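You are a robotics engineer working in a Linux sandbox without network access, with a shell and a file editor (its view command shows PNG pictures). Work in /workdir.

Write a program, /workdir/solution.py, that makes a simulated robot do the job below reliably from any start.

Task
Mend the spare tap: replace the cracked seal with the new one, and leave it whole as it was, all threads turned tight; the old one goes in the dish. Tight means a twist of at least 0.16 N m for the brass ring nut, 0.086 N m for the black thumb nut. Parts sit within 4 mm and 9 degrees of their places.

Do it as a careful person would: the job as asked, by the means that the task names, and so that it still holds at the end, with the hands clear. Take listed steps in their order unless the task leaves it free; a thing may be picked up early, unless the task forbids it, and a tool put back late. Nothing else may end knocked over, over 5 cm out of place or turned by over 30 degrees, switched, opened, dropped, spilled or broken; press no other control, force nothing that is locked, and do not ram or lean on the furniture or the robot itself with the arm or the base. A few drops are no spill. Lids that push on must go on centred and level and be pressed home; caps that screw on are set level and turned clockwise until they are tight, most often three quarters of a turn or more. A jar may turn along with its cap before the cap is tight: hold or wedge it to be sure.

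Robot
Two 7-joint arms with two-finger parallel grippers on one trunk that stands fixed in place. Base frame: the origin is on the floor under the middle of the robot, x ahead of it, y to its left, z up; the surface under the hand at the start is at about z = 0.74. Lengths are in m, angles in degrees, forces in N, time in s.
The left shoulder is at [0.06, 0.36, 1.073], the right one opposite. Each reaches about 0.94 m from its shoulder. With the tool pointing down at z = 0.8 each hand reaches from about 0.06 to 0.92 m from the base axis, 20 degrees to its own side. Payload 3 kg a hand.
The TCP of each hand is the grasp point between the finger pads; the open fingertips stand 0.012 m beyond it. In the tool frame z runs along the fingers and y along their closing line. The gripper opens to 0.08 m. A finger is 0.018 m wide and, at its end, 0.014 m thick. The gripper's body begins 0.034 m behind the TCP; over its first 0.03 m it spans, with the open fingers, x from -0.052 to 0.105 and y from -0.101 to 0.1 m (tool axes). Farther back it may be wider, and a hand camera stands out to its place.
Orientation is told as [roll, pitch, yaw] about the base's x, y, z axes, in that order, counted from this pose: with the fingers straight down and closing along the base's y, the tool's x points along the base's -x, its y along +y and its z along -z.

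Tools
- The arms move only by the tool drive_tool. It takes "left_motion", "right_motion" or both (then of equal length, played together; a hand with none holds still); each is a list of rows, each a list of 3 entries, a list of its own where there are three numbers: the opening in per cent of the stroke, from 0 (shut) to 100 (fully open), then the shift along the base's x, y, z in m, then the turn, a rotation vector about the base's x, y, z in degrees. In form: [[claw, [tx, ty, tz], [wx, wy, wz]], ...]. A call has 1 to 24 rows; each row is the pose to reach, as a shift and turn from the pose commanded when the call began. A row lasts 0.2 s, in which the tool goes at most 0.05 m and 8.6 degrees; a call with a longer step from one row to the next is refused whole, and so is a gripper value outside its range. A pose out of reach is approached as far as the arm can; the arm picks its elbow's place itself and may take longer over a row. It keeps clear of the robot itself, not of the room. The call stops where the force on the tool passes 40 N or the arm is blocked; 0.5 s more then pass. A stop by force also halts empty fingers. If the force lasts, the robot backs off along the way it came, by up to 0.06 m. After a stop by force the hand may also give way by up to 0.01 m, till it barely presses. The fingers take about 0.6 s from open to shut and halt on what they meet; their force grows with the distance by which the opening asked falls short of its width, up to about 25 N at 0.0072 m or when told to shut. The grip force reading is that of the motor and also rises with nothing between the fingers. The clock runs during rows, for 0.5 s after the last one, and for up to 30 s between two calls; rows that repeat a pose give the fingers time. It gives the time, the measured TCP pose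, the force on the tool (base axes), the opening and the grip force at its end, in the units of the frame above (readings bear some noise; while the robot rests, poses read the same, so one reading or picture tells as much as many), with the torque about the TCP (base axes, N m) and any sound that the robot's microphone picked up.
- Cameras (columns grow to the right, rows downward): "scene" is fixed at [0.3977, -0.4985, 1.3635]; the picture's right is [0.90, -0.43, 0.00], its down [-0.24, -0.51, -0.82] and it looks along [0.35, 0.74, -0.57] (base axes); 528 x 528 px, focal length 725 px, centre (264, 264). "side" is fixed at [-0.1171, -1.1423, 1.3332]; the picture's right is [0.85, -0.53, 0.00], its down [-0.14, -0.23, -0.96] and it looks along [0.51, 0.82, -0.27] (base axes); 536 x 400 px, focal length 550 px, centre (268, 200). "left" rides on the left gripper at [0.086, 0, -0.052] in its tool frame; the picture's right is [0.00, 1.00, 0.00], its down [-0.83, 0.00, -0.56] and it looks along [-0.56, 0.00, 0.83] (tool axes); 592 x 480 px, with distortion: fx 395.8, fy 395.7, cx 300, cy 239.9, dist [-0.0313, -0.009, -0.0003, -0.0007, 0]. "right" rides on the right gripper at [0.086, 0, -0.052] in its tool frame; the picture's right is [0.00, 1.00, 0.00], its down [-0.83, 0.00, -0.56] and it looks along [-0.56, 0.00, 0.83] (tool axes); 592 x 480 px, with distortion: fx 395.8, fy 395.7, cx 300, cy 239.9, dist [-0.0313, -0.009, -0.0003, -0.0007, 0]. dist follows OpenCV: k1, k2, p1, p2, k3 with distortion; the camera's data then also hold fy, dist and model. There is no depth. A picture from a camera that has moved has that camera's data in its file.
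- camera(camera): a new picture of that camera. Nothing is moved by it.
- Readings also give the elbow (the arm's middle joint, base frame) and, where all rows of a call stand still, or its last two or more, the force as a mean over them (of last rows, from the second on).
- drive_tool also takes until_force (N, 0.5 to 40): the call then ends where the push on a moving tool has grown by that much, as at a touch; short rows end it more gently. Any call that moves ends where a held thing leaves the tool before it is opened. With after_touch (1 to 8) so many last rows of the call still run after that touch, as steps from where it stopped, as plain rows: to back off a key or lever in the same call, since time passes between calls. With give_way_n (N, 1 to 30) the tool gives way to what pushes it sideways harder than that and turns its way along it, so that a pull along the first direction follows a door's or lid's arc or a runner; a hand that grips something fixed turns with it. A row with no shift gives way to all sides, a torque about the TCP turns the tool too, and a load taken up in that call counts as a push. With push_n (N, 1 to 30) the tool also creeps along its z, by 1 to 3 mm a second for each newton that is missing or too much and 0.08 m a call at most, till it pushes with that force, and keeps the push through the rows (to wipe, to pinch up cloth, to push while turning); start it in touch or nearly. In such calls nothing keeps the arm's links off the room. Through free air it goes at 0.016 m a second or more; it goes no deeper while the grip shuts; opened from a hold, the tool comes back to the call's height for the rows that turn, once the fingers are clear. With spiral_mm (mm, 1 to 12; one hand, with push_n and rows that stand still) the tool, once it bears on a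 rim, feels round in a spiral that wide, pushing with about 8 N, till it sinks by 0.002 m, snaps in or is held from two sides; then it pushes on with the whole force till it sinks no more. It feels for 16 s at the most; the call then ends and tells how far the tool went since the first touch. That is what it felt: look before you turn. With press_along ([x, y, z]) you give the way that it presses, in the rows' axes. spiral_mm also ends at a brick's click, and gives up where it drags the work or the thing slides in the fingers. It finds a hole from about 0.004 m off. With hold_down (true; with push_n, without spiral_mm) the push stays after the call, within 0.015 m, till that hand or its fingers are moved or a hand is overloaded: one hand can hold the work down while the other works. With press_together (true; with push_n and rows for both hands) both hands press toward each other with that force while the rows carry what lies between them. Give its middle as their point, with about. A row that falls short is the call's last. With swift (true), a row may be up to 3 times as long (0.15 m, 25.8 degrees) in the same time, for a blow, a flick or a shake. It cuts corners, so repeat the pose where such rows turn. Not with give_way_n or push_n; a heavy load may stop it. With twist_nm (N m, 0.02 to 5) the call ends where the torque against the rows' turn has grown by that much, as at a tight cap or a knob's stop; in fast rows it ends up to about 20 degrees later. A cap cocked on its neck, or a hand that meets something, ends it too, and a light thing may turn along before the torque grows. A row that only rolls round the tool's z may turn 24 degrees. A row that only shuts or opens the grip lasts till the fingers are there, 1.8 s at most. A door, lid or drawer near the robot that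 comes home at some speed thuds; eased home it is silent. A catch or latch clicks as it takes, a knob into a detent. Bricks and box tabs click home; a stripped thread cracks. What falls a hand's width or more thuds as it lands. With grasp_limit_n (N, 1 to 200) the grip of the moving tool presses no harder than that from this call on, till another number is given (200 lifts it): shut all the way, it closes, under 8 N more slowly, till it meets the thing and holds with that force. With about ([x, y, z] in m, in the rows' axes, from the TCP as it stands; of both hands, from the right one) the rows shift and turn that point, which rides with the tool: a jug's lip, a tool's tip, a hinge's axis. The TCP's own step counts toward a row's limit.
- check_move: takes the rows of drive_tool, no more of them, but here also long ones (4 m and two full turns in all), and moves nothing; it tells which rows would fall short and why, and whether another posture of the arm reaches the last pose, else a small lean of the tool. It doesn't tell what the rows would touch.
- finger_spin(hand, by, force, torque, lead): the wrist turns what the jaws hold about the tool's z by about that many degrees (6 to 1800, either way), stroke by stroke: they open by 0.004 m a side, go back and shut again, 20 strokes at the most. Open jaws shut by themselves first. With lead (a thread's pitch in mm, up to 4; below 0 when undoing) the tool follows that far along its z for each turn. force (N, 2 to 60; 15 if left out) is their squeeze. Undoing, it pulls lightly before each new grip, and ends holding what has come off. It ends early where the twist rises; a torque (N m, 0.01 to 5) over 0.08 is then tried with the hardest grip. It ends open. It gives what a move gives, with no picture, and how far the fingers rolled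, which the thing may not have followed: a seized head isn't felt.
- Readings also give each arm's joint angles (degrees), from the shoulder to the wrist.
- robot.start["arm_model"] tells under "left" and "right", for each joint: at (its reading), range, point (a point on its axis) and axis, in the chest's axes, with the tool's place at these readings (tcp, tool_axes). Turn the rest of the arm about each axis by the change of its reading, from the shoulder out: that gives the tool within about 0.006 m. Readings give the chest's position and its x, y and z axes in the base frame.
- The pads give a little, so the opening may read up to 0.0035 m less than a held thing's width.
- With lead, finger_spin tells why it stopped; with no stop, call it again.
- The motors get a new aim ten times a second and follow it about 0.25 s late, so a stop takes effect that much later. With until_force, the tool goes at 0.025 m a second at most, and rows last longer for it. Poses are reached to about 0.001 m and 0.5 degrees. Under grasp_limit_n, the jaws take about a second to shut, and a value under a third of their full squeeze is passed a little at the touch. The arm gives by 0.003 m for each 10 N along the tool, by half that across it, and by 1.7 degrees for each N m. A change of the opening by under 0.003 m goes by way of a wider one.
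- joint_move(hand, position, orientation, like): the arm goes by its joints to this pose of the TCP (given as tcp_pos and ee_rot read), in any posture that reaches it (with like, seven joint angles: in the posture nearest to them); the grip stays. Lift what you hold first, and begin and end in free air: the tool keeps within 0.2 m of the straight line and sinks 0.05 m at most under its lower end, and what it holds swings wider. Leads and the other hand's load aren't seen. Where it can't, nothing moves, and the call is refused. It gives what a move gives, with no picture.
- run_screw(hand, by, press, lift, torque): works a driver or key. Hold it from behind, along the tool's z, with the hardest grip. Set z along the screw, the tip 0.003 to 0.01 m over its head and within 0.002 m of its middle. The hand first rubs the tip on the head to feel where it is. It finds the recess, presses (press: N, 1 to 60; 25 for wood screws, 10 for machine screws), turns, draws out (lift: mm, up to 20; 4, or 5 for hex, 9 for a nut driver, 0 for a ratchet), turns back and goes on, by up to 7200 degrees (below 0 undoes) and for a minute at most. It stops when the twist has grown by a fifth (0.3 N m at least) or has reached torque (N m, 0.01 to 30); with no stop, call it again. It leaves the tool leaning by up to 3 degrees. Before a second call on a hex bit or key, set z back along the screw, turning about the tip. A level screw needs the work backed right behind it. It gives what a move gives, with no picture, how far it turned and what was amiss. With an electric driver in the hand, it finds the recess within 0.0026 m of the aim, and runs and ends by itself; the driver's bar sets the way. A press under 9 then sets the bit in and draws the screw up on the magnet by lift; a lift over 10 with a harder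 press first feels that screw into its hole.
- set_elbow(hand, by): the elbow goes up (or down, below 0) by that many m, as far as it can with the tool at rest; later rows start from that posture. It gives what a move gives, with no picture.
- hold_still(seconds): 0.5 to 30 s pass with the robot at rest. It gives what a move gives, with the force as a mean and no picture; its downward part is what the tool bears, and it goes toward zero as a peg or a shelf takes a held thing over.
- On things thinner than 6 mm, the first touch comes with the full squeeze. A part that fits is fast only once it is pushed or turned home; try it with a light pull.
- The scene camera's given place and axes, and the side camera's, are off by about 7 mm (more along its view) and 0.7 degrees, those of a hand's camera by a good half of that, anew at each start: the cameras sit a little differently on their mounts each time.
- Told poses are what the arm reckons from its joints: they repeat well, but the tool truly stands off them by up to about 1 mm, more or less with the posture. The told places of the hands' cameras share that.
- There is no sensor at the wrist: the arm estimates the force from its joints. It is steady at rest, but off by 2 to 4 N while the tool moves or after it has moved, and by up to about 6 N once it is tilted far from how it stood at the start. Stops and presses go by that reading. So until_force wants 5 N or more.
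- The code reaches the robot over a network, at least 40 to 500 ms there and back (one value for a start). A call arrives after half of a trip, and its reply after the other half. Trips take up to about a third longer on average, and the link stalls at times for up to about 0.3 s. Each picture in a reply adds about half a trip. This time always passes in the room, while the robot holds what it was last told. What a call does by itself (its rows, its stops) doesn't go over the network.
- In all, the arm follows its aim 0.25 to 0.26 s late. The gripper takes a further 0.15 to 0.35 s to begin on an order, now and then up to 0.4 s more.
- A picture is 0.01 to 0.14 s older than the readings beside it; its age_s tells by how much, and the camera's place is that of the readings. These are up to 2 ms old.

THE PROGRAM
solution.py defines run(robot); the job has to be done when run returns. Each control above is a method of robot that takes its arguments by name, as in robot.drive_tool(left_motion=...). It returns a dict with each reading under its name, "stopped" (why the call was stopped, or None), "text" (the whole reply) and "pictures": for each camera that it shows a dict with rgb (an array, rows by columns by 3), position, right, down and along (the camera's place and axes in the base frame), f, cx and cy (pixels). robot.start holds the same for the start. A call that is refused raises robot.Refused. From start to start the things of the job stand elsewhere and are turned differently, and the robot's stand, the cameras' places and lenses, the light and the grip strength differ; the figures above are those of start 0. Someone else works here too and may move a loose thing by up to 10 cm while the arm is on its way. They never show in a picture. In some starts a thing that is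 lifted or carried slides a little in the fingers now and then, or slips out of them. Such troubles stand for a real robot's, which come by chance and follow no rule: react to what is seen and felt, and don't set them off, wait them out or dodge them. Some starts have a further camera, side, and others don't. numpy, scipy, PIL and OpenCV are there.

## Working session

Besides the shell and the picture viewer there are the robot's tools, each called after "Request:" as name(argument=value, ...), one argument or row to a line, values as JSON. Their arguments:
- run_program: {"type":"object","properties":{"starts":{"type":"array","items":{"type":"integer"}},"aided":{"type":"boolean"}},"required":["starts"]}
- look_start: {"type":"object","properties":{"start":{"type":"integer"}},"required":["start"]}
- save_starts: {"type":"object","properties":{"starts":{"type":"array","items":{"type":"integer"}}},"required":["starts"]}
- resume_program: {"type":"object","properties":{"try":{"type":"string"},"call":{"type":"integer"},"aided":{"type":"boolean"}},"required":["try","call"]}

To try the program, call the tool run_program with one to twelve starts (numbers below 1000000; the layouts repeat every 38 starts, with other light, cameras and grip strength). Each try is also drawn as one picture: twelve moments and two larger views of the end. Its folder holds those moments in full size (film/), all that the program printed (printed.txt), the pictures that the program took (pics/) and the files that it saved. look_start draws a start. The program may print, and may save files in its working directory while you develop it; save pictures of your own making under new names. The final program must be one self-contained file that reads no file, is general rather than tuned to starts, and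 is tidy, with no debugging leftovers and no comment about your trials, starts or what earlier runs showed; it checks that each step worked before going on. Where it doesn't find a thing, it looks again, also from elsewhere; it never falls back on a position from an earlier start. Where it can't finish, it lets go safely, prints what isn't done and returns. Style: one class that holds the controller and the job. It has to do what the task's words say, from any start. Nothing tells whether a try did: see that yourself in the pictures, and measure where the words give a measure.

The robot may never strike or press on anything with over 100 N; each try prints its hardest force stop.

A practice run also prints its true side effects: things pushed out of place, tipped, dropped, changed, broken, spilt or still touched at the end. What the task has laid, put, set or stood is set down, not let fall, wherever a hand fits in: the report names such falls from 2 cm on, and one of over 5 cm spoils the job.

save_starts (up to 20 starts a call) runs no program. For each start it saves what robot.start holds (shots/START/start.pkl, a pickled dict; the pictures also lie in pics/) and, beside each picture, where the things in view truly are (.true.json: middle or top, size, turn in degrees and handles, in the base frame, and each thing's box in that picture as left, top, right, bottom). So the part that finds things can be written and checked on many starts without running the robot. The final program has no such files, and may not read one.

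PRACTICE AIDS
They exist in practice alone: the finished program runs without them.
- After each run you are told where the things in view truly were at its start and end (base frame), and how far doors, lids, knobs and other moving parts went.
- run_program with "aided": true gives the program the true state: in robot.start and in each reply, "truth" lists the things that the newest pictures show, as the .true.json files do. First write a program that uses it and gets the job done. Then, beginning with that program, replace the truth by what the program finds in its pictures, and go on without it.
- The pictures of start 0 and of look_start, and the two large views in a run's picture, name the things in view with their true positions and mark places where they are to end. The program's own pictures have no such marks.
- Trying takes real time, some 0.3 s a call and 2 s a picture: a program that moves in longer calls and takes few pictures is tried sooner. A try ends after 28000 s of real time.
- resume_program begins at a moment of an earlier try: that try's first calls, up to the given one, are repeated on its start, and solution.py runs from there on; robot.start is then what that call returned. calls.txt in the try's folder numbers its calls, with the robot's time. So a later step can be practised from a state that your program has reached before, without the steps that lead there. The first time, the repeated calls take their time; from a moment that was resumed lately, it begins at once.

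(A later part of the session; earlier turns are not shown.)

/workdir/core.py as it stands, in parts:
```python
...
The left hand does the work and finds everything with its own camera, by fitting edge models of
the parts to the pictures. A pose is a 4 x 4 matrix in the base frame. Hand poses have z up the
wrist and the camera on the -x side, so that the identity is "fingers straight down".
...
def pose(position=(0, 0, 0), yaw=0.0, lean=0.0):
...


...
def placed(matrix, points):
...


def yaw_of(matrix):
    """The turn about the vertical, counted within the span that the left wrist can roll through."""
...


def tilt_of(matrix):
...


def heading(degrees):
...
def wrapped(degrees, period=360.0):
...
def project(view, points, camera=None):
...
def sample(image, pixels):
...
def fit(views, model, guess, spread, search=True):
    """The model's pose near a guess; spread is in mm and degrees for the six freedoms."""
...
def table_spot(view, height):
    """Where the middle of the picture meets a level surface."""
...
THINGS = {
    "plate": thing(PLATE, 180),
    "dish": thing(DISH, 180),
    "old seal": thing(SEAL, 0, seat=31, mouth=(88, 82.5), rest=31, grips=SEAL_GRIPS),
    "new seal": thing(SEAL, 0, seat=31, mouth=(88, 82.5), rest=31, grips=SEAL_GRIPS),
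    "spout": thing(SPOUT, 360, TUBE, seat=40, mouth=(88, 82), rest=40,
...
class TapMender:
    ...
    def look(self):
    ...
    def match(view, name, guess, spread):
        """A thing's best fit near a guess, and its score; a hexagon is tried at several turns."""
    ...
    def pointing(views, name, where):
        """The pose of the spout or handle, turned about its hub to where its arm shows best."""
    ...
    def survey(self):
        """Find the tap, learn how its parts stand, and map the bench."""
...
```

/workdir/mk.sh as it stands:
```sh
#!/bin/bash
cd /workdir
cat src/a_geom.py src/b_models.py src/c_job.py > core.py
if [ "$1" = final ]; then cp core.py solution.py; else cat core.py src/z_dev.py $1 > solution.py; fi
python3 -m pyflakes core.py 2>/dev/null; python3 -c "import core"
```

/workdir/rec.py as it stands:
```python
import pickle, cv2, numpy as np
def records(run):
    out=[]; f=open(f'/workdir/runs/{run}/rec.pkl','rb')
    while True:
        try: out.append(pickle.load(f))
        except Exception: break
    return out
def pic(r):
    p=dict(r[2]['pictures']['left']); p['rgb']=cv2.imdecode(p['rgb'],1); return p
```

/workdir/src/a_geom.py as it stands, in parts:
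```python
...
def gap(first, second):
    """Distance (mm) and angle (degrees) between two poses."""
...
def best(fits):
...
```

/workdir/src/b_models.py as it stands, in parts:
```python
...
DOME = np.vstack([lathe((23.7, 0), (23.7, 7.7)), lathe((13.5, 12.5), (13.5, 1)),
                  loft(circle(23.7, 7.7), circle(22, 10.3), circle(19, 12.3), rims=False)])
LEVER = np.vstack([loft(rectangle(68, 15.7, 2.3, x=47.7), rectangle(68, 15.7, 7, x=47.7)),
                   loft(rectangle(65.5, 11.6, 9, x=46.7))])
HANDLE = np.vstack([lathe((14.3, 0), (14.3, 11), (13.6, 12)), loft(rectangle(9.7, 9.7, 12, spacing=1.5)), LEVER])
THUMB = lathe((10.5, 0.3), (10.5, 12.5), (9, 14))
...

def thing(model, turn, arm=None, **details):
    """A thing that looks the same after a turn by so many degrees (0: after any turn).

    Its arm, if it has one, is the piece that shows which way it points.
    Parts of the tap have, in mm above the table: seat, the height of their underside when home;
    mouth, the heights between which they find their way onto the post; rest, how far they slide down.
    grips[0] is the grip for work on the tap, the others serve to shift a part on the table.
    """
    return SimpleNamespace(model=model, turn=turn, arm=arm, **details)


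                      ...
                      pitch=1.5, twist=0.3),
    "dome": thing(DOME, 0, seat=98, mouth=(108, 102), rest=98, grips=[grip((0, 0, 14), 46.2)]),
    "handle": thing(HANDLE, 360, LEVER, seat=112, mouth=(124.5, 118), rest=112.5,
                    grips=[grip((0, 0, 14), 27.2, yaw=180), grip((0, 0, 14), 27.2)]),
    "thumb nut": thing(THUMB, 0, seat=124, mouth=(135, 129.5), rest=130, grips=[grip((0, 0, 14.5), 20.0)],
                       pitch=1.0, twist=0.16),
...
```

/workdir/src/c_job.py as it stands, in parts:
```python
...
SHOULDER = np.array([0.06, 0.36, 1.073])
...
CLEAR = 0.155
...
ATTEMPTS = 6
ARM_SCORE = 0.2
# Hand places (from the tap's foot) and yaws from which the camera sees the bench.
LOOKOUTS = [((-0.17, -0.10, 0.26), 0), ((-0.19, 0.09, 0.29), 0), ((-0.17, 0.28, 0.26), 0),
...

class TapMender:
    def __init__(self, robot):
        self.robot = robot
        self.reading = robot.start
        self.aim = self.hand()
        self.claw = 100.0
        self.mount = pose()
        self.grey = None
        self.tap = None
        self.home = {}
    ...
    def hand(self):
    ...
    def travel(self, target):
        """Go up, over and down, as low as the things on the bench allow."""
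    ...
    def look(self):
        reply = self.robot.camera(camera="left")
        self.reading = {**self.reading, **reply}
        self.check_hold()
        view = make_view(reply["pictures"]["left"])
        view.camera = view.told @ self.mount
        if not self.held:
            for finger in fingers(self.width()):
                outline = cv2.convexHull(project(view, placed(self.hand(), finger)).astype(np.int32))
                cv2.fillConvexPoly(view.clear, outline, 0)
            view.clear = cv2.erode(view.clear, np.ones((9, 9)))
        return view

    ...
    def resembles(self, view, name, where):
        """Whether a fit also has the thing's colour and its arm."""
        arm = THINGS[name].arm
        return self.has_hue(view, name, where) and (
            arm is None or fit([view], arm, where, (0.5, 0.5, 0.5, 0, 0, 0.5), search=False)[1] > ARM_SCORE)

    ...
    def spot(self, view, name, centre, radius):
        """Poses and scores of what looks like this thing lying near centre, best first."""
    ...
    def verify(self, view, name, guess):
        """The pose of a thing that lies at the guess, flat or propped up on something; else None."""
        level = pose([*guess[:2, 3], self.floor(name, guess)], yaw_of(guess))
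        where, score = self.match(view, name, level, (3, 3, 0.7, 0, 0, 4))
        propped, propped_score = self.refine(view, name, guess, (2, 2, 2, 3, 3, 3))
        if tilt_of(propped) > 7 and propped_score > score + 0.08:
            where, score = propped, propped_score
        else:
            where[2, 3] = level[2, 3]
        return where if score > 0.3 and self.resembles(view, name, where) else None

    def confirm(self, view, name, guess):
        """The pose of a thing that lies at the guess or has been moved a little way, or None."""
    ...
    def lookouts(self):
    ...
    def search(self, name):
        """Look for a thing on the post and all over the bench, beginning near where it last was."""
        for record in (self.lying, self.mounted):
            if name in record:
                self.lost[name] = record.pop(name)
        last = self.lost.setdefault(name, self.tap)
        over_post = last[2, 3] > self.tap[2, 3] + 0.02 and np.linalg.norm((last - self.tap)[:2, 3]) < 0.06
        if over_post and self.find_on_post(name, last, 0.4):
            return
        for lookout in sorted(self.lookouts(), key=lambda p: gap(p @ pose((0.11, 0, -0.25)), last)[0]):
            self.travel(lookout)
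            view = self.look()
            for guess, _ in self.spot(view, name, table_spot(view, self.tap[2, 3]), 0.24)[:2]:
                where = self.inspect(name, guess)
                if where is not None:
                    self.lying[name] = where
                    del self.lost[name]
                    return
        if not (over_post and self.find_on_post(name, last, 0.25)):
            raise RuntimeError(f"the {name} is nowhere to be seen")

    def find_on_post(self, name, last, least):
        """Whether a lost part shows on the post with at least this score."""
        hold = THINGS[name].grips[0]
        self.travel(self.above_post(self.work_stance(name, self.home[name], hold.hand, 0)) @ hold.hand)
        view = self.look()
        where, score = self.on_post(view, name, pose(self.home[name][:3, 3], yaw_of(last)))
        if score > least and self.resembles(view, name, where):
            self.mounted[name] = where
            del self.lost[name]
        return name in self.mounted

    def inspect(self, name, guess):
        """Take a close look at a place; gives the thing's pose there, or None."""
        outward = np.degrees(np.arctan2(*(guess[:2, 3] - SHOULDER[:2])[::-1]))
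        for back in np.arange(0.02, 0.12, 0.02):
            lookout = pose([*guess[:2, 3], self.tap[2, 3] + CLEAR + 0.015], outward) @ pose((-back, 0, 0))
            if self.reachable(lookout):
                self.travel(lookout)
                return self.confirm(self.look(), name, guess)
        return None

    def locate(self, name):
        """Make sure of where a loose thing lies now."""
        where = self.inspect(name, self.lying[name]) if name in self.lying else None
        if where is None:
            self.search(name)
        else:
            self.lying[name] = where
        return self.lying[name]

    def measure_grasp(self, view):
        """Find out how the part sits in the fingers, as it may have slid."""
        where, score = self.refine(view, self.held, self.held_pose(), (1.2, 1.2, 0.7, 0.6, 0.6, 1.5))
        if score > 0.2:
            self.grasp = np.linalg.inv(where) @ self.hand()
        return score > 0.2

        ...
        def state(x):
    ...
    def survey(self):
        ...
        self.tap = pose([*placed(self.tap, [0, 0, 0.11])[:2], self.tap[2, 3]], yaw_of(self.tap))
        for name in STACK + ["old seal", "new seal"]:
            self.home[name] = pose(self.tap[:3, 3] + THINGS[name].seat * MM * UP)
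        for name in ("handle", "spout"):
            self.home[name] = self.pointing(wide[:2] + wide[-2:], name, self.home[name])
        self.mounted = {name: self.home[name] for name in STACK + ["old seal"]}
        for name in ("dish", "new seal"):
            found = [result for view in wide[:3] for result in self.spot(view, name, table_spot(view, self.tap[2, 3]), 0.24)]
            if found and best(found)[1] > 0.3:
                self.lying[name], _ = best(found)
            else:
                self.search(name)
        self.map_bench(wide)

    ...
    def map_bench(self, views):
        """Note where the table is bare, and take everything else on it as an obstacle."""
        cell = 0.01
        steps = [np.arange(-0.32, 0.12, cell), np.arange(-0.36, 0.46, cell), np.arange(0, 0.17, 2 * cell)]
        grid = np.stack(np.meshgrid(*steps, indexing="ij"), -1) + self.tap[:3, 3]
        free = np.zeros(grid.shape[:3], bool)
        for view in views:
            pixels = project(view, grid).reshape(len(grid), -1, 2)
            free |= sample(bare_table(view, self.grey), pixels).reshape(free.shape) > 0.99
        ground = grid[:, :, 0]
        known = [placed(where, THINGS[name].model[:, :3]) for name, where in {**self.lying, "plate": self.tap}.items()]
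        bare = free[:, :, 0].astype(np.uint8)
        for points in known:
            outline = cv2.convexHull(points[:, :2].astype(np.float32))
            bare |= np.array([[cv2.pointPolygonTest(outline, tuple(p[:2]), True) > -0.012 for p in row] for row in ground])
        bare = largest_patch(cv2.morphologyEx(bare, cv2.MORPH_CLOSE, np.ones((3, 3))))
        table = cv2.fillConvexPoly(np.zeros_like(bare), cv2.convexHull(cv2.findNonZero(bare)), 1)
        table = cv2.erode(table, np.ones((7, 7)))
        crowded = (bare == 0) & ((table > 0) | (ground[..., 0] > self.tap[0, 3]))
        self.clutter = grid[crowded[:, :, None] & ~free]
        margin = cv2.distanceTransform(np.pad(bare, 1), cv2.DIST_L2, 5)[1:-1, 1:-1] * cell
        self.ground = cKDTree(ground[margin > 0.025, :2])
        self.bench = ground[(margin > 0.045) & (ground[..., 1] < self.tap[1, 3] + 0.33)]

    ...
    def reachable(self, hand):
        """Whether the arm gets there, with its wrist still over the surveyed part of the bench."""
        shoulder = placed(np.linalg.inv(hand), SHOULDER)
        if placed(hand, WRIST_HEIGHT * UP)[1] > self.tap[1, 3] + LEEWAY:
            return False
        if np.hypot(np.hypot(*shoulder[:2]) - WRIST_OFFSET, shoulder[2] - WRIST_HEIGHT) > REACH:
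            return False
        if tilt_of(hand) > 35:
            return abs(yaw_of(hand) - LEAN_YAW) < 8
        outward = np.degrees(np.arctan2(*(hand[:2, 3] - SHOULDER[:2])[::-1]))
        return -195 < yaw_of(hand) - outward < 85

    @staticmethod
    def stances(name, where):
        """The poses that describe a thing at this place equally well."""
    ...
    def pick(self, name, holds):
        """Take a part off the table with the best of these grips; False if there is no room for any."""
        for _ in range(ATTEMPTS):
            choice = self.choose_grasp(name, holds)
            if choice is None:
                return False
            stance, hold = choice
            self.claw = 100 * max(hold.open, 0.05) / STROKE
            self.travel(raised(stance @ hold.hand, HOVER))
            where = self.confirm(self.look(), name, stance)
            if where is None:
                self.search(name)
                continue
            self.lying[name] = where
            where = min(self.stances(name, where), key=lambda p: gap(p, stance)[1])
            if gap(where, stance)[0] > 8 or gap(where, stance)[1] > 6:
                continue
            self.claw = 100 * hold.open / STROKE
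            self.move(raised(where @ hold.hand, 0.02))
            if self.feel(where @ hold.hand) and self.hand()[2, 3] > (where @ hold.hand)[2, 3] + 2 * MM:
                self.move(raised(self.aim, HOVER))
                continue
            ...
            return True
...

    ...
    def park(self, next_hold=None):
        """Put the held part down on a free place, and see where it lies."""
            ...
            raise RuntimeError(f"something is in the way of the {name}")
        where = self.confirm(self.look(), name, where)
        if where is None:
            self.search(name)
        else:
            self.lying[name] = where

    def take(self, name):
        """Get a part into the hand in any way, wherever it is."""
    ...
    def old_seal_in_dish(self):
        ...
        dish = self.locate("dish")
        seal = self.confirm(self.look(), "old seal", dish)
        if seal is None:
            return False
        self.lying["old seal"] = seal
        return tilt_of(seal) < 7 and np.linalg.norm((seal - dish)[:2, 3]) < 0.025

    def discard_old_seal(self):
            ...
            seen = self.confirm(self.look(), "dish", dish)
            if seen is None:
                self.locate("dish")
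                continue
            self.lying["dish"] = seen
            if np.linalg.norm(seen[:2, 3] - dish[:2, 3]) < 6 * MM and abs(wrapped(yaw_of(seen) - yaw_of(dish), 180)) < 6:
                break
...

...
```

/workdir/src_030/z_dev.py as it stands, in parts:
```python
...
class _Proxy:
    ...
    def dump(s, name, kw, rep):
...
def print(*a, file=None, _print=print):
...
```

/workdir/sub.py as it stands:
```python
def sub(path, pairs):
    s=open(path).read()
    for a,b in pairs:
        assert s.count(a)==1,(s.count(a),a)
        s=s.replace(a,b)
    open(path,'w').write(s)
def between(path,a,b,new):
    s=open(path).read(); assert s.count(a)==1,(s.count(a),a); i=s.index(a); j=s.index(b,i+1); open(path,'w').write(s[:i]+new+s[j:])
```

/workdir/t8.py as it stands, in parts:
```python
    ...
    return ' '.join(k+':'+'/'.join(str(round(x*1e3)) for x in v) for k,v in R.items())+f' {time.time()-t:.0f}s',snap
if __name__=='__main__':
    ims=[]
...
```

```bash
cd /workdir && cat > replay.py <<'EOF'
"""Run the survey of core.TapMender on a run's recorded pictures (no robot)."""
import core, numpy as np, sys, time
from rec import *
class Fake:
    class Refused(Exception): pass
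    def __init__(s, run):
        s.R = records(run); s.start = s.R[0][2]; s.cams = [i for i, r in enumerate(s.R) if r[0] == 'camera']; s.k = 0
    def camera(s, **kw):
        r = s.R[s.cams[s.k]]; s.k += 1
        return {**r[2], 'pictures': {'left': pic(r)}}
    def goto(s, n): s.k = s.cams.index(n)
def truth(rep):
    T = rep.get('truth') or []; T = T['things'] if isinstance(T, dict) else T
    return {t['name']: t for t in T}
def surveyed(run):
    m = core.TapMender(Fake(run)); m.views = None
    cal = m.calibrate; m.scores = []
    def c(views, model, doubt):
        q = cal(views, model, doubt); m.scores.append(round(float(q), 2)); m.views = views
        return q
    m.calibrate = c
    m.move = m.travel = m.touch_tap = lambda *a: None
    try: m.survey()
    except RuntimeError as e: m.err = e
    else: m.err = None
    return m
if __name__ == '__main__':
    for run in sys.argv[1:]:
        t = time.time(); m = surveyed(run); print(run, m.scores, np.round(m.tap[:3, 3] * 1e3, 1), np.round(m.mount[:3, 3] * 1e3, 1), m.err, {k: np.round(v[:2, 3] * 1e3) for k, v in m.lying.items()}, [round(float(core.yaw_of(m.home[k])), 1) for k in ('spout', 'handle')], round(time.time() - t, 1), flush=True)
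EOF
timeout 550 python3 replay.py $(cd runs; ls -d 030_*)
```

```text
030_start0 [0.54, 0.55, 0.56] [794.9 115.8 740. ] [-1.   0.4 -2.7] None {'dish': array([776., 256.]), 'new seal': array([782., -19.])} [-124.8, -181.0] 20.8
030_start10 [0.51, 0.53, 0.54] [794.2 114.2 740. ] [-2.7 -3.  10. ] None {'dish': array([728., 263.]), 'new seal': array([670.,  89.])} [-125.0, -180.1] 21.2
030_start13 [0.49, 0.48, 0.48] [793.5 115.8 740. ] [-1.6  0.1 -5. ] None {'dish': array([702., 267.]), 'new seal': array([713., -53.])} [-124.9, -179.9] 24.6
030_start14 [0.55, 0.55, 0.56] [795.2 114.6 740. ] [ 0.3 -5.7  6.7] None {'dish': array([760., 303.]), 'new seal': array([688.,  28.])} [-125.3, -179.8] 24.6
030_start15 [0.47, 0.47, 0.49] [796.1 214.7 740. ] [1.4 0.2 6.4] None {'dish': array([710., 371.]), 'new seal': array([705.,  67.])} [-124.7, -180.0] 28.7
030_start2 [0.5, 0.5, 0.5] [796.1 115.  740. ] [-0.9  3.6 -3.2] None {'dish': array([706., 223.]), 'new seal': array([694.,  24.])} [-124.8, -179.2] 31.9
030_start24 [0.52, 0.51, 0.51] [795.7 115.1 740. ] [ 1.7 -2.5  1.9] None {'dish': array([644., 169.]), 'new seal': array([745., -83.])} [-125.0, -180.6] 34.8
030_start3 [0.5, 0.51, 0.52] [795.7 113.2 740. ] [2.1 2.8 7.2] None {'dish': array([742., 273.]), 'new seal': array([717., -39.])} [-124.8, -179.8] 37.7
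030_start36 [0.45, 0.49, 0.49] [846.2 215.1 740. ] [-4.9 -0.3  2.2] None {'dish': array([715., 284.]), 'new seal': array([678., 146.])} [-124.9, -179.5] 35.4
030_start5 [0.48, 0.5, 0.52] [796.2 115.7 740. ] [ 0.4 -0.2 -4. ] None {'dish': array([751., 284.]), 'new seal': array([658.,  61.])} [-124.9, -180.8] 34.5
030_start6 [0.48, 0.5, 0.5] [794.9 116.2 740. ] [ 1.2  5.4 10.8] None {'dish': array([691., 255.]), 'new seal': array([672., 126.])} [-125.3, -179.9] 36.5
030_start8 [0.53, 0.5, 0.55] [795.5 115.6 740. ] [-2.1  1.2  4.4] None {'dish': array([740., 280.]), 'new seal': array([704.,  19.])} [-124.9, -181.0] 39.0
```

```bash
cd /workdir && cat > t11.py <<'EOF'
import sys, core
from core import *
from replay import *
KEY = {'spout': ('swivel spout', 0.0632, 0, 0.774), 'handle': ('chrome handle', 0.034, -90, 0.746)}
for run in sys.argv[1:]:
    m = surveyed(run); F = m.robot; out = {'spout': [], 'handle': []}
    for n in F.cams[12:]:
        T = truth(F.R[n][2]); F.goto(n); m.held = None
        v = None
        for name, (key, off, dy, z) in KEY.items():
            t = T.get(key)
            if not t or abs(t['centre'][2] - z) > 0.003 or t['tilt'] > 3: continue
            v = v or m.look()
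            W = pose([*(np.array(t['centre']) - off * heading(t['yaw'] + dy))[:2], 0.74], t['yaw'] + dy)
            W, q = m.match(v, name, W, (2, 2, 0.7, 0, 0, 2))
            if q < 0.3: continue
            arm = lambda W: fit([v], THINGS[name].arm, W, (0.5, 0.5, 0.5, 0, 0, 0.5), search=False)[1]
            wrong = max(arm(W @ pose(yaw=y)) for y in range(24, 340, 6))
            P = m.pointing([v], name, W @ pose(yaw=77))
            out[name].append(f'{n}:{q:.2f}/{arm(W):.2f}/{wrong:.2f}' + ('' if abs(wrapped(yaw_of(P) - yaw_of(W))) < 4 else '!'))
    for k, o in out.items(): print(run, k, ' '.join(o[:14]), flush=True)
EOF
(timeout 500 python3 t11.py 030_start0 030_start5 > o1.txt &  timeout 500 python3 t11.py 030_start13 030_start15 > o2.txt; wait); cat o1.txt o2.txt
```

```text
030_start0 spout 101:0.51/0.37/0.17 111:0.48/0.41/0.09 116:0.48/0.42/0.13 119:0.39/0.05/0.09! 147:0.31/0.19/0.22! 150:0.47/0.41/0.13 156:0.32/0.00/0.13! 168:0.43/0.31/0.14 170:0.56/0.10/0.10! 178:0.55/0.08/0.10! 186:0.54/0.06/0.09! 194:0.55/0.08/0.08! 202:0.58/0.07/0.09!
030_start0 handle 59:0.53/0.56/0.15 83:0.46/0.34/0.17 88:0.43/0.38/0.16
030_start5 spout 101:0.53/0.49/0.11 126:0.31/0.19/0.11 128:0.33/0.17/0.17 133:0.31/0.13/0.19! 155:0.54/0.49/0.11
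030_start5 handle 59:0.35/0.37/0.12 90:0.33/0.26/0.07 111:0.46/0.48/0.09 116:0.48/0.49/0.09 137:0.50/0.45/0.11 225:0.36/0.33/0.12
030_start13 spout 102:0.53/0.42/0.16 169:0.53/0.38/0.15
030_start13 handle 59:0.44/0.52/0.13 91:0.37/0.28/0.10 102:0.32/0.19/0.27! 135:0.44/0.24/0.11 137:0.55/0.27/0.09 169:0.39/0.33/0.15 239:0.47/0.54/0.12
030_start15 spout 102:0.46/0.38/0.16 179:0.47/0.41/0.12
030_start15 handle 59:0.48/0.42/0.10 91:0.47/0.46/0.08 102:0.33/0.25/0.13 135:0.33/0.10/0.12! 137:0.43/0.45/0.11 145:0.31/0.12/0.09! 179:0.37/0.34/0.17 197:0.42/0.39/0.09 252:0.46/0.38/0.11
```

```bash
cd /workdir && cat > e2.py <<'EOF'
from sub import *
C = 'src/c_job.py'
sub(C, [("ARM_SCORE = 0.2\n", ""), ("search=False)[1] > ARM_SCORE)", "search=False)[1] > 0.22)"),
('''        outward = np.degrees(np.arctan2(*(guess[:2, 3] - SHOULDER[:2])[::-1]))
        for back in np.arange(0.02, 0.12, 0.02):
            lookout = pose([*guess[:2, 3], self.tap[2, 3] + CLEAR + 0.015], outward) @ pose((-back, 0, 0))
''', '''        middle = placed(guess, THINGS[name].model[:, :3]).mean(0)
        for back in np.arange(0.02, 0.12, 0.02):
            lookout = pose([*middle[:2], self.tap[2, 3] + CLEAR + 0.015], bearing(middle)) @ pose((-back, 0, 0))
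'''),
('''        outward = np.degrees(np.arctan2(*(hand[:2, 3] - SHOULDER[:2])[::-1]))
        return -195 < yaw_of(hand) - outward < 85
''', '''        return -195 < yaw_of(hand) - bearing(hand[:3, 3]) < 85
'''),
('''class TapMender:
''', '''def bearing(place):
    """The direction from the left shoulder to a place."""
    return np.degrees(np.arctan2(place[1] - SHOULDER[1], place[0] - SHOULDER[0]))


class TapMender:
'''),
])
EOF
python3 e2.py && ./mk.sh && cat > t12.py <<'EOF'
import sys, core, time
from core import *
from replay import *
m = surveyed('030_start0'); F = m.robot
def P(W): return None if W is None else (np.round(W[:3, 3] * 1e3, 1), round(float(yaw_of(W)), 1), round(float(tilt_of(W)), 1))
for n, name, g in ((168, 'spout', pose((0.6549, 0.0555, 0.74), -120.3)), (170, 'spout', pose((0.646, -0.029, 0.74), 17)), (101, 'spout', pose((0.6549, 0.0555, 0.74), -120.3)), (59, 'handle', pose((0.695, 0.305, 0.74), -180)), (133, 'old seal', pose((0.776, 0.256, 0.74), 0))):
    if n not in F.cams: n = max(c for c in F.cams if c < n)
    F.goto(n); v = m.look(); t = time.time(); print(n, name, P(m.confirm(v, name, g)), round(time.time() - t, 2))
F.goto(F.cams[1]); v = m.look()
for name in THINGS:
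    if name != 'plate':
        t = time.time(); print(name, [(P(W), round(float(q), 2)) for W, q in m.spot(v, name, table_spot(v, 0.74), 0.24)], round(time.time() - t, 2))
EOF
timeout 500 python3 t12.py; cat t8.py
```

```text
168 spout (array([645.8, -29.8, 740. ]), -113.3, 0.0) 4.27
170 spout None 4.24
101 spout (array([654.9,  55.5, 740. ]), -120.4, 0.0) 0.42
59 handle (array([695.1, 306.1, 740. ]), -180.2, 0.0) 0.3
132 old seal (array([774.8, 257.8, 744. ]), 0.0, 0.0) 0.23
dish [((array([776. , 256.1, 740. ]), 91.8, 0.0), 0.67), ((array([757.7, 238.7, 740. ]), 92.3, 0.0), 0.36), ((array([768.6, 246.4, 740.1]), 5.1, 0.0), 0.33)] 1.82
old seal [] 0.43
new seal [((array([781.6, -19.4, 739.7]), 0.0, 0.0), 0.45)] 0.45
spout [] 4.02
ring nut [] 0.87
dome [] 0.47
handle [((array([806.1, 165.1, 755.7]), 0.0, 0.0), 0.32), ((array([965.4,  89.7, 739.8]), -134.0, 0.0), 0.31), ((array([864.3, 136.8, 755.7]), -88.2, 0.0), 0.3), ((array([820.5, 172.3, 740.2]), 1.5, 0.0), 0.3), ((array([880.3, 143.7, 740. ]), -86.9, 0.0), 0.27), ((array([908.1, -27. , 740. ]), 0.8, 0.0), 0.25), ((array([ 799.7, -205.2,  739.9]), -40.2, 0.0), 0.25), ((array([972.9,  93.5, 739.9]), -173.4, 0.0), 0.22)] 5.62
thumb nut [((array([ 951.8, -110.8,  739.6]), 0.0, 0.0), 0.28), ((array([819.3, 168.2, 740. ]), 0.0, 0.0), 0.27), ((array([ 644.5, -195.5,  739.7]), 0.0, 0.0), 0.26), ((array([805.7, 160. , 755.7]), 0.0, 0.0), 0.25), ((array([874.3, 139.8, 740. ]), 0.0, 0.0), 0.23), ((array([701.8,  -1.1, 740. ]), 0.0, 0.0), 0.23), ((array([856.7, 133.5, 755.4]), 0.0, 0.0), 0.22)] 0.42
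from mapv import *
import json,glob
def truth(s):
    T={}
    for f in glob.glob(f'/workdir/shots/{s}/pics/*.true.json'):
        d=json.load(open(f)); d=d['things'] if isinstance(d,dict) else d
        for t in d: T[t['name']]=t
    return T
def layout(s):
    m=load('025_start0'); T=truth(s); tap=np.r_[T['black thumb nut']['centre'][:2],0.74]; d=tap-m.tap[:3,3]; d[2]=0
    m.bench=m.bench[m.bench[:,1]<m.tap[1,3]+.33]+d
    wall=np.stack(np.meshgrid([0.09,0.1],np.arange(-.36,.3,.01),np.arange(0,.17,.02)),-1).reshape(-1,3)+tap
    m.clutter=np.vstack([m.clutter+d,wall]); m.bench=m.bench[m.bench[:,0]<tap[0]+0.045]; m.tap=pose(tap)
    for D in (m.home,m.mounted):
        for k in D: D[k]=nudged(D[k],[*d,0,0,0])
    dish=T.get('dish') or T.get('dish inside')
    if dish is not None and 'centre' not in dish: dish={**dish,'centre':dish.get('top') or dish.get('position'),'yaw':dish.get('yaw',-90)}
    if dish is None or 'new seal' not in T: return None
    m.lying={'dish':pose([*dish['centre'][:2],.74],dish['yaw']),'new seal':pose([*T['new seal']['centre'][:2],.74])}
    return m
def gr(m,n,hs):
    c=m.choose_grasp(n,hs)
    return (0,None) if c is None else (room(m.obstacles(n),placed(c[0]@c[1].hand,hand_points(c[1].open))),c[1])
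def sim(m):
    t=time.time(); m.reserve_places(); R={}; snap=None
    for n in STACK+['old seal']:
        h=THINGS[n].grips[0]; m.mounted.pop(n)
        w=m.choose_place(n,h.hand,h,RIM_GRIP if n=='old seal' else None); R[n[:3]]=(room(m.obstacles(n),placed(w,THINGS[n].model[:,:3])),room(m.obstacles(n),placed(w@h.hand,hand_points(h.open)))); m.lying[n]=w
    snap=plot(m,[m.reserved['seal']])[100:460,120:800]
    R['rim']=(gr(m,'old seal',[RIM_GRIP])[0],); m.lying.pop('old seal'); m.grasp=RIM_GRIP.hand
    w=m.place_in_dish(); R['dish']=(room(m.obstacles('dish'),placed(w@m.grasp,hand_points(RIM_GRIP.open))),gap(w,raised(m.lying['dish'],.004))[0]*MM)
    r,_=gr(m,'new seal',SEAL_GRIPS[:1]); r2,h=gr(m,'new seal',SEAL_GRIPS); R['new']=(r,r2,tilt_of(h.hand)*MM if h else -1)
    if not r and h is not None:
        w=m.choose_place('new seal',h.hand,h,SEAL_GRIPS[0]); m.lying['new seal']=w; R['lean']=(gr(m,'new seal',SEAL_GRIPS[:1])[0],)
    return ' '.join(k+':'+'/'.join(str(round(x*1e3)) for x in v) for k,v in R.items())+f' {time.time()-t:.0f}s',snap
if __name__=='__main__':
    ims=[]
    for s in eval(sys.argv[1]):
        m=layout(s)
        if m is None: print(s,'no truth'); continue
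        tap=m.tap[:2,3]; pre=f"{s} {tap} seal{np.round((m.lying['new seal'][:2,3]-tap)*1e3)} dish{np.round((m.lying['dish'][:2,3]-tap)*1e3)}"
        try: r,im=sim(m); ims.append(im); print(pre,r,flush=True)
        except RuntimeError as e: print(pre,e,flush=True)
    pickle.dump(ims,open(sys.argv[2],'wb'))
```

```bash
cd /workdir && cat > e3.py <<'EOF'
from sub import *
B, C = 'src/b_models.py', 'src/c_job.py'
sub(B, [("def thing(model, turn, arm=None, **details):", "def thing(model, turn, arm=None, score=0.33, **details):"),
('''    Its arm, if it has one, is the piece that shows which way it points.
''', '''    Its arm, if it has one, shows which way it points; a fit must reach its score to count.
'''),
("arm=arm, **details", "arm=arm, score=score, **details"),
("thing(HANDLE, 360, LEVER, seat", "thing(HANDLE, 360, LEVER, score=0.3, seat"),
("thing(DOME, 0, seat", "thing(DOME, 0, score=0.37, seat"),
("thing(THUMB, 0, seat", "thing(THUMB, 0, score=0.42, seat"),
])
sub(C, [("return where if score > 0.3 and self.resembles", "return where if score > THINGS[name].score and self.resembles"),
("if found and best(found)[1] > 0.3:", "if found and best(found)[1] > THINGS[name].score:")])
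between(C, "        for lookout in sorted(self.lookouts(), key", "    def find_on_post(", '''        doubtful = []
        for lookout in sorted(self.lookouts(), key=lambda p: gap(p @ pose((0.11, 0, -0.25)), last)[0]):
            self.travel(lookout)
            view = self.look()
            found = self.spot(view, name, table_spot(view, self.tap[2, 3]), 0.24)
            if found and found[0][1] > THINGS[name].score + 0.06 and self.inspect(name, found.pop(0)[0]):
                return
            doubtful += found[:2]
        if over_post and self.find_on_post(name, last, 0.27):
            return
        doubtful.sort(key=lambda result: -result[1])
        if not any(self.inspect(name, guess) for guess, _ in doubtful[:6]):
            raise RuntimeError(f"the {name} is nowhere to be seen")

''')
between(C, "    def inspect(self, name, guess):", "    def measure_grasp(", '''    def inspect(self, name, guess):
        """Take a close look at a place; tells whether the thing lies there."""
        middle = placed(guess, THINGS[name].model[:, :3]).mean(0)
        above = pose([*middle[:2], self.tap[2, 3] + CLEAR + 0.015], bearing(middle))
        lookout = next(filter(self.reachable, [above @ pose((-back, 0, 0)) for back in np.arange(0.02, 0.12, 0.02)]), None)
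        if lookout is None:
            return False
        self.travel(lookout)
        return self.note(name, self.confirm(self.look(), name, guess))

    def note(self, name, where):
        """Record where a thing was seen to lie, if it was."""
        if where is not None:
            self.lying[name] = where
            self.lost.pop(name, None)
        return where is not None

    def locate(self, name):
        """Make sure of where a loose thing lies now."""
        if name not in self.lying or not self.inspect(name, self.lying[name]):
            self.search(name)
        return self.lying[name]

''')
sub(C, [('''            where = self.confirm(self.look(), name, stance)
            if where is None:
                self.search(name)
                continue
            self.lying[name] = where
            where = min(self.stances(name, where), key''', '''            if not self.note(name, self.confirm(self.look(), name, stance)):
                self.locate(name)
                continue
            where = min(self.stances(name, self.lying[name]), key'''),
('''        where = self.confirm(self.look(), name, where)
        if where is None:
            self.search(name)
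        else:
            self.lying[name] = where
''', '''        if not self.note(name, self.confirm(self.look(), name, where)):
            self.locate(name)
'''),
('''        seal = self.confirm(self.look(), "old seal", dish)
        if seal is None:
            return False
        self.lying["old seal"] = seal
        return tilt_of(seal) < 7 and np.linalg.norm((seal - dish)[:2, 3]) < 0.025
''', '''        seal = self.confirm(self.look(), "old seal", dish)
        return self.note("old seal", seal) and tilt_of(seal) < 7 and np.linalg.norm((seal - dish)[:2, 3]) < 0.025
'''),
('''            if seen is None:
                self.locate("dish")
                continue
            self.lying["dish"] = seen
            if np''', '''            if not self.note("dish", seen):
                self.locate("dish")
            elif np'''),
('''        if not self.held:
            self.take(name)
        self.park(RIM''', '''        if not self.held and name not in self.lying:
            self.take(name)
        if self.held:
            self.park(RIM'''),
])
EOF
python3 e3.py && ./mk.sh && cat mapv.py | head -30
```

```text
import sys,pickle,time
from types import SimpleNamespace
import core
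from core import *
def load(run):
    m=TapMender.__new__(TapMender); m.__dict__=pickle.load(open(f'runs/{run}/state.pkl','rb')); return m
def plot(m,extra=[],S=1000):
    im=np.full((560,900,3),255,np.uint8)
    def P(p): return (int((0.6-p[1])*S),int((1.0-p[0])*S))
    for p in m.bench: cv2.circle(im,P(p),2,(170,230,170),-1)
    for p in m.clutter[np.argsort(m.clutter[:,2])]: cv2.circle(im,P(p),4,(0,int(max(0,220-(p[2]-.74)*1400)),255),-1)
    for n,w in {**m.lying,**m.mounted,'plate':m.tap}.items():
        for p in placed(w,THINGS[n].model[:,:3]): cv2.circle(im,P(p),1,(200,0,0),-1)
    for pts in extra:
        for p in pts: im[np.clip(P(p)[1],0,559),np.clip(P(p)[0],0,899)]=0
    return im
def plan(m,verbose=True):
    t=time.time(); m.reserve_places(); out=[]
    for n in STACK+['old seal']:
        h=THINGS[n].grips[0]; m.mounted.pop(n)
        w=m.choose_place(n,h.hand,h); m.lying[n]=w
        out.append(f'{n} {np.round(w[:2,3],3)} h{yaw_of(w@h.hand):.0f}')
    rooms={}
    for n,hs in [('old seal',[RIM_GRIP]),('new seal',SEAL_GRIPS[:1]),('new seal',SEAL_GRIPS)]+[(n,THINGS[n].grips[:1]) for n in STACK[::-1]]:
        st,h,r=m.choose_grasp(n,hs); rooms[n+str(len(hs))]=round(r*1e3)
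    if verbose: print(out,rooms,round(time.time()-t,1))
    return rooms
if __name__=='__main__':
    ims=[]
    for r in sys.argv[1:]:
```

```bash
cd /workdir && python3 - <<'EOF'
from replay import *
import pickle
m = surveyed('030_start0')
D = {k: v for k, v in m.__dict__.items() if k not in ('robot', 'calibrate', 'move', 'travel', 'touch_tap', 'views', 'reading')}
pickle.dump(D, open('runs/030_start0/state.pkl', 'wb'))
g = m.ground.data; print(g[:, 0].min(), g[:, 0].max(), g[:, 1].min(), g[:, 1].max(), m.bench[:, 0].min())
EOF
sed -i "s/load('025_start0')/load('030_start0')/; s/    m.bench=m.bench\[m.bench\[:,1\]<m.tap\[1,3\]+.33\]+d/    m.bench=m.bench+d; m.ground=cKDTree(m.ground.data+d[:2])/" t8.py
(timeout 550 python3 t8.py "range(0,19)" a.pkl > o1.txt & timeout 550 python3 t8.py "range(19,38)" b.pkl > o2.txt; wait); cat o1.txt o2.txt | cut -c1-190
```

```text
0.5749071886010924 0.8849071886010926 -0.22422942700161 0.5457705729983907 0.5949071886010924
0 [0.795 0.115] seal[ -14. -135.] dish[-19. 141.] thu:21/21 han:21/21 dom:21/21 rin:21/21 spo:21/21 old:21/21 rim:21 dish:21/2 new:0/12/18 lean:21 16s
1 [0.795 0.115] seal[-110.  -76.] dish[-90. 146.] thu:21/21 han:21/21 dom:21/21 rin:21/21 spo:21/18 old:21/18 rim:21 dish:21/2 new:0/21/0 lean:21 16s
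2 [0.795 0.115] seal[-102.  -91.] dish[-90. 107.] thu:21/21 han:21/21 dom:21/21 rin:21/21 spo:21/21 old:21/21 rim:21 dish:18/2 new:0/21/0 lean:21 19s
3 [0.795 0.115] seal[ -79. -152.] dish[-54. 160.] thu:21/21 han:21/21 dom:18/21 rin:21/21 spo:21/21 old:21/21 rim:21 dish:21/2 new:6/21/0 15s
4 [0.795 0.165] seal[-118.  160.] dish[  1. 143.] thu:21/21 han:21/21 dom:21/21 rin:21/21 spo:18/21 old:21/21 rim:21 dish:21/2 new:0/21/0 lean:21 20s
5 [0.795 0.115] seal[-139.  -55.] dish[-45. 168.] thu:21/21 han:21/21 dom:21/21 rin:21/21 spo:21/21 old:21/21 rim:21 dish:21/2 new:18/21/0 15s
6 [0.795 0.115] seal[-123.    9.] dish[-103.  139.] thu:21/21 han:21/21 dom:21/21 rin:21/21 spo:21/21 old:21/21 rim:21 dish:21/2 new:0/18/0 lean:21 18s
7 [0.795 0.115] seal[ -45. -124.] dish[-47. 172.] thu:21/21 han:21/21 dom:21/18 rin:21/21 spo:21/21 old:21/21 rim:21 dish:21/2 new:0/21/0 lean:21 20s
8 [0.795 0.115] seal[-93. -97.] dish[-57. 161.] thu:21/21 han:21/21 dom:18/21 rin:21/21 spo:21/21 old:21/21 rim:21 dish:21/2 new:0/21/0 lean:21 20s
9 [0.795 0.115] seal[-155. -159.] dish[-39. 147.] thu:21/21 han:21/21 dom:21/21 rin:21/21 spo:21/21 old:21/21 rim:21 dish:15/2 new:12/21/0 16s
10 [0.795 0.115] seal[-125.  -26.] dish[-65. 149.] thu:21/21 han:21/21 dom:21/21 rin:21/21 spo:21/21 old:21/21 rim:21 dish:21/2 new:0/18/0 lean:21 20s
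11 [0.795 0.115] seal[-154. -109.] dish[-131.   13.] thu:21/21 han:21/21 dom:21/21 rin:21/21 spo:21/21 old:18/18 rim:21 dish:21/2 new:0/21/0 lean:21 19s
12 [0.795 0.215] seal[-147.  -23.] dish[-107.  153.] thu:21/21 han:21/21 dom:21/21 rin:18/18 spo:21/21 old:21/21 rim:21 dish:21/2 new:0/21/22 lean:21 18s
13 [0.795 0.115] seal[ -80. -169.] dish[-91. 150.] thu:21/21 han:21/21 dom:21/21 rin:21/21 spo:21/21 old:21/21 rim:21 dish:21/2 new:0/18/0 lean:21 17s
14 [0.795 0.115] seal[-107.  -86.] dish[-35. 189.] thu:21/21 han:21/21 dom:21/21 rin:21/21 spo:21/21 old:21/21 rim:21 dish:21/2 new:0/18/0 lean:21 16s
15 [0.795 0.215] seal[ -91. -147.] dish[-86. 156.] thu:21/21 han:21/21 dom:21/21 rin:21/21 spo:21/21 old:21/21 rim:21 dish:21/2 new:0/21/0 lean:21 14s
16 [0.795 0.115] seal[-153.   40.] dish[-84. 177.] thu:21/21 han:21/21 dom:21/21 rin:21/21 spo:21/21 old:21/21 rim:21 dish:21/2 new:0/21/0 lean:21 13s
17 [0.795 0.165] seal[-96. -63.] dish[-116.  113.] thu:21/21 han:21/21 dom:21/21 rin:21/18 spo:6/12 old:21/21 rim:21 dish:21/2 new:0/18/0 lean:21 14s
18 [0.795 0.165] seal[-132. -157.] dish[  3. 197.] thu:21/21 han:21/21 dom:21/21 rin:21/18 spo:21/21 old:18/21 rim:21 dish:21/2 new:0/21/0 lean:21 13s
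19 [0.795 0.115] seal[-124.  -47.] dish[-92. 160.] thu:21/21 han:21/21 dom:21/21 rin:21/21 spo:21/21 old:21/21 rim:21 dish:21/2 new:0/21/0 lean:21 16s
20 [0.795 0.165] seal[-134.   55.] dish[  2. 198.] thu:21/21 han:21/21 dom:21/21 rin:21/21 spo:18/21 old:21/21 rim:21 dish:21/2 new:3/21/0 14s
21 [0.795 0.165] seal[-138. -174.] dish[-15. 145.] thu:21/21 han:21/21 dom:21/21 rin:21/18 spo:21/21 old:21/18 rim:21 dish:21/2 new:3/21/0 14s
22 [0.795 0.115] seal[ -70. -149.] dish[-10. 167.] thu:21/21 han:21/21 dom:21/21 rin:21/21 spo:18/21 old:21/21 rim:21 dish:21/2 new:0/21/0 lean:21 18s
23 [0.795 0.115] seal[-189. -117.] dish[ -3. 158.] thu:21/21 han:21/21 dom:21/21 rin:21/21 spo:21/21 old:21/21 rim:21 dish:18/2 new:18/21/0 13s
24 [0.795 0.115] seal[ -51. -198.] dish[-151.   54.] thu:21/21 han:21/21 dom:21/21 rin:21/21 spo:21/21 old:21/21 rim:21 dish:15/2 new:0/12/18 lean:21 15s
25 [0.795 0.115] seal[ -36. -165.] dish[-109.  145.] thu:21/21 han:21/21 dom:21/21 rin:21/21 spo:21/21 old:21/21 rim:21 dish:21/2 new:0/21/18 lean:21 17s
26 [0.795 0.115] seal[-147. -100.] dish[-129.   38.] thu:21/21 han:21/21 dom:21/21 rin:21/21 spo:18/21 old:21/18 rim:21 dish:21/3 new:0/21/0 lean:18 19s
27 [0.795 0.115] seal[-127.  -76.] dish[-50. 153.] thu:21/21 han:21/21 dom:21/21 rin:21/21 spo:21/21 old:21/21 rim:21 dish:15/2 new:0/21/0 lean:21 20s
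28 [0.795 0.115] seal[-96. -42.] dish[-129.   95.] thu:21/21 han:21/21 dom:21/21 rin:21/21 spo:21/21 old:21/21 rim:21 dish:21/2 new:0/15/0 lean:21 20s
29 [0.795 0.115] seal[-120.   34.] dish[-58. 164.] thu:21/21 han:21/21 dom:21/21 rin:18/21 spo:21/21 old:21/21 rim:21 dish:21/2 new:0/21/0 lean:21 21s
30 [0.795 0.165] seal[-172.   -9.] dish[-113.  137.] thu:21/21 han:21/21 dom:21/21 rin:21/21 spo:21/21 old:21/21 rim:21 dish:21/2 new:3/21/0 16s
31 [0.795 0.115] seal[-119.   44.] dish[-145. -107.] thu:21/21 han:21/21 dom:21/21 rin:21/21 spo:21/21 old:18/18 rim:21 dish:21/2 new:0/21/0 lean:21 18s
32 [0.795 0.115] seal[-165. -108.] dish[-95. 162.] thu:21/21 han:21/21 dom:21/21 rin:21/18 spo:21/21 old:21/21 rim:21 dish:15/2 new:9/21/0 16s
33 [0.795 0.115] seal[-134.  -51.] dish[-113.   78.] thu:21/21 han:21/21 dom:21/21 rin:21/21 spo:18/9 old:21/21 rim:21 dish:21/2 new:0/18/18 lean:21 18s
34 [0.795 0.115] seal[ -61. -161.] dish[  1. 157.] thu:21/21 han:21/21 dom:21/21 rin:18/21 spo:21/21 old:21/21 rim:21 dish:21/2 new:0/21/0 lean:21 14s
35 [0.795 0.115] seal[-148. -181.] dish[-80. 188.] thu:21/21 han:21/21 dom:21/21 rin:21/21 spo:21/21 old:21/21 rim:21 dish:21/2 new:3/21/0 14s
36 [0.845 0.215] seal[-169.  -69.] dish[-131.   69.] thu:21/21 han:21/21 dom:21/21 rin:21/21 spo:18/15 old:21/21 rim:21 dish:21/2 new:0/21/0 lean:21 13s
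37 [0.795 0.115] seal[-113. -148.] dish[-117.  144.] thu:21/21 han:18/18 dom:21/21 rin:21/21 spo:21/9 old:21/21 rim:21 dish:21/2 new:0/21/0 lean:21 15s
```

```bash
cd /workdir && python3 - <<'EOF'
from replay import *
from core import *
m = surveyed('030_start0'); F = m.robot; F.goto(168); v = m.look()
x = np.arange(0.50, 0.60, 0.002)
for y in (-0.1, -0.05, 0.0):
    P = np.stack([x, 0 * x + y, 0 * x + 0.74], 1); c = sample(v.colour, project(v, P)); d = np.linalg.norm(np.diff(c, axis=0), axis=1); print(y, x[d.argmax()] + 0.001, d.max())
EOF
sed -i 's/ground\[margin > 0.025, :2\]/ground[margin > 0.035, :2]/' src/c_job.py; ./mk.sh
```

```text
-0.1 0.547 0.105510086
-0.05 0.509 0.38608927
0.0 0.547 0.18844303
```

```bash
cd /workdir && python3 - <<'EOF'
from replay import *
import pickle
m = surveyed('030_start0')
D = {k: v for k, v in m.__dict__.items() if k not in ('robot', 'calibrate', 'move', 'travel', 'touch_tap', 'views', 'reading')}
pickle.dump(D, open('runs/030_start0/state.pkl', 'wb'))
EOF
(timeout 550 python3 t8.py "[17,33,37,36]" a.pkl > o1.txt & timeout 550 python3 t8.py "[4,20,22,26]" b.pkl > o2.txt; wait); cat o1.txt o2.txt | cut -c1-190
```

```text
17 [0.795 0.165] seal[-96. -63.] dish[-116.  113.] thu:21/21 han:21/21 dom:21/21 rin:21/21 spo:18/15 old:21/21 rim:21 dish:21/2 new:0/18/18 lean:21 16s
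33 [0.795 0.115] seal[-134.  -51.] dish[-113.   78.] thu:21/21 han:21/21 dom:21/21 rin:21/21 spo:18/9 old:21/21 rim:21 dish:21/2 new:0/15/0 lean:21 15s
37 [0.795 0.115] seal[-113. -148.] dish[-117.  144.] thu:21/21 han:21/21 dom:21/21 rin:21/21 spo:12/21 old:21/21 rim:21 dish:12/2 new:0/21/0 lean:21 14s
36 [0.845 0.215] seal[-169.  -69.] dish[-131.   69.] thu:21/21 han:21/21 dom:21/21 rin:21/21 spo:18/15 old:21/21 rim:21 dish:21/2 new:0/21/0 lean:21 12s
4 [0.795 0.165] seal[-118.  160.] dish[  1. 143.] thu:21/21 han:21/21 dom:21/21 rin:21/21 spo:18/21 old:21/21 rim:21 dish:21/2 new:0/21/0 lean:21 15s
20 [0.795 0.165] seal[-134.   55.] dish[  2. 198.] thu:21/21 han:21/21 dom:21/21 rin:21/21 spo:18/21 old:21/21 rim:21 dish:21/2 new:3/21/0 12s
22 [0.795 0.115] seal[ -70. -149.] dish[-10. 167.] thu:21/21 han:21/21 dom:21/21 rin:21/21 spo:18/21 old:21/21 rim:21 dish:21/2 new:0/21/0 lean:21 12s
26 [0.795 0.115] seal[-147. -100.] dish[-129.   38.] thu:21/21 han:21/21 dom:21/21 rin:21/21 spo:18/21 old:21/18 rim:21 dish:21/3 new:0/21/0 lean:18 13s
```

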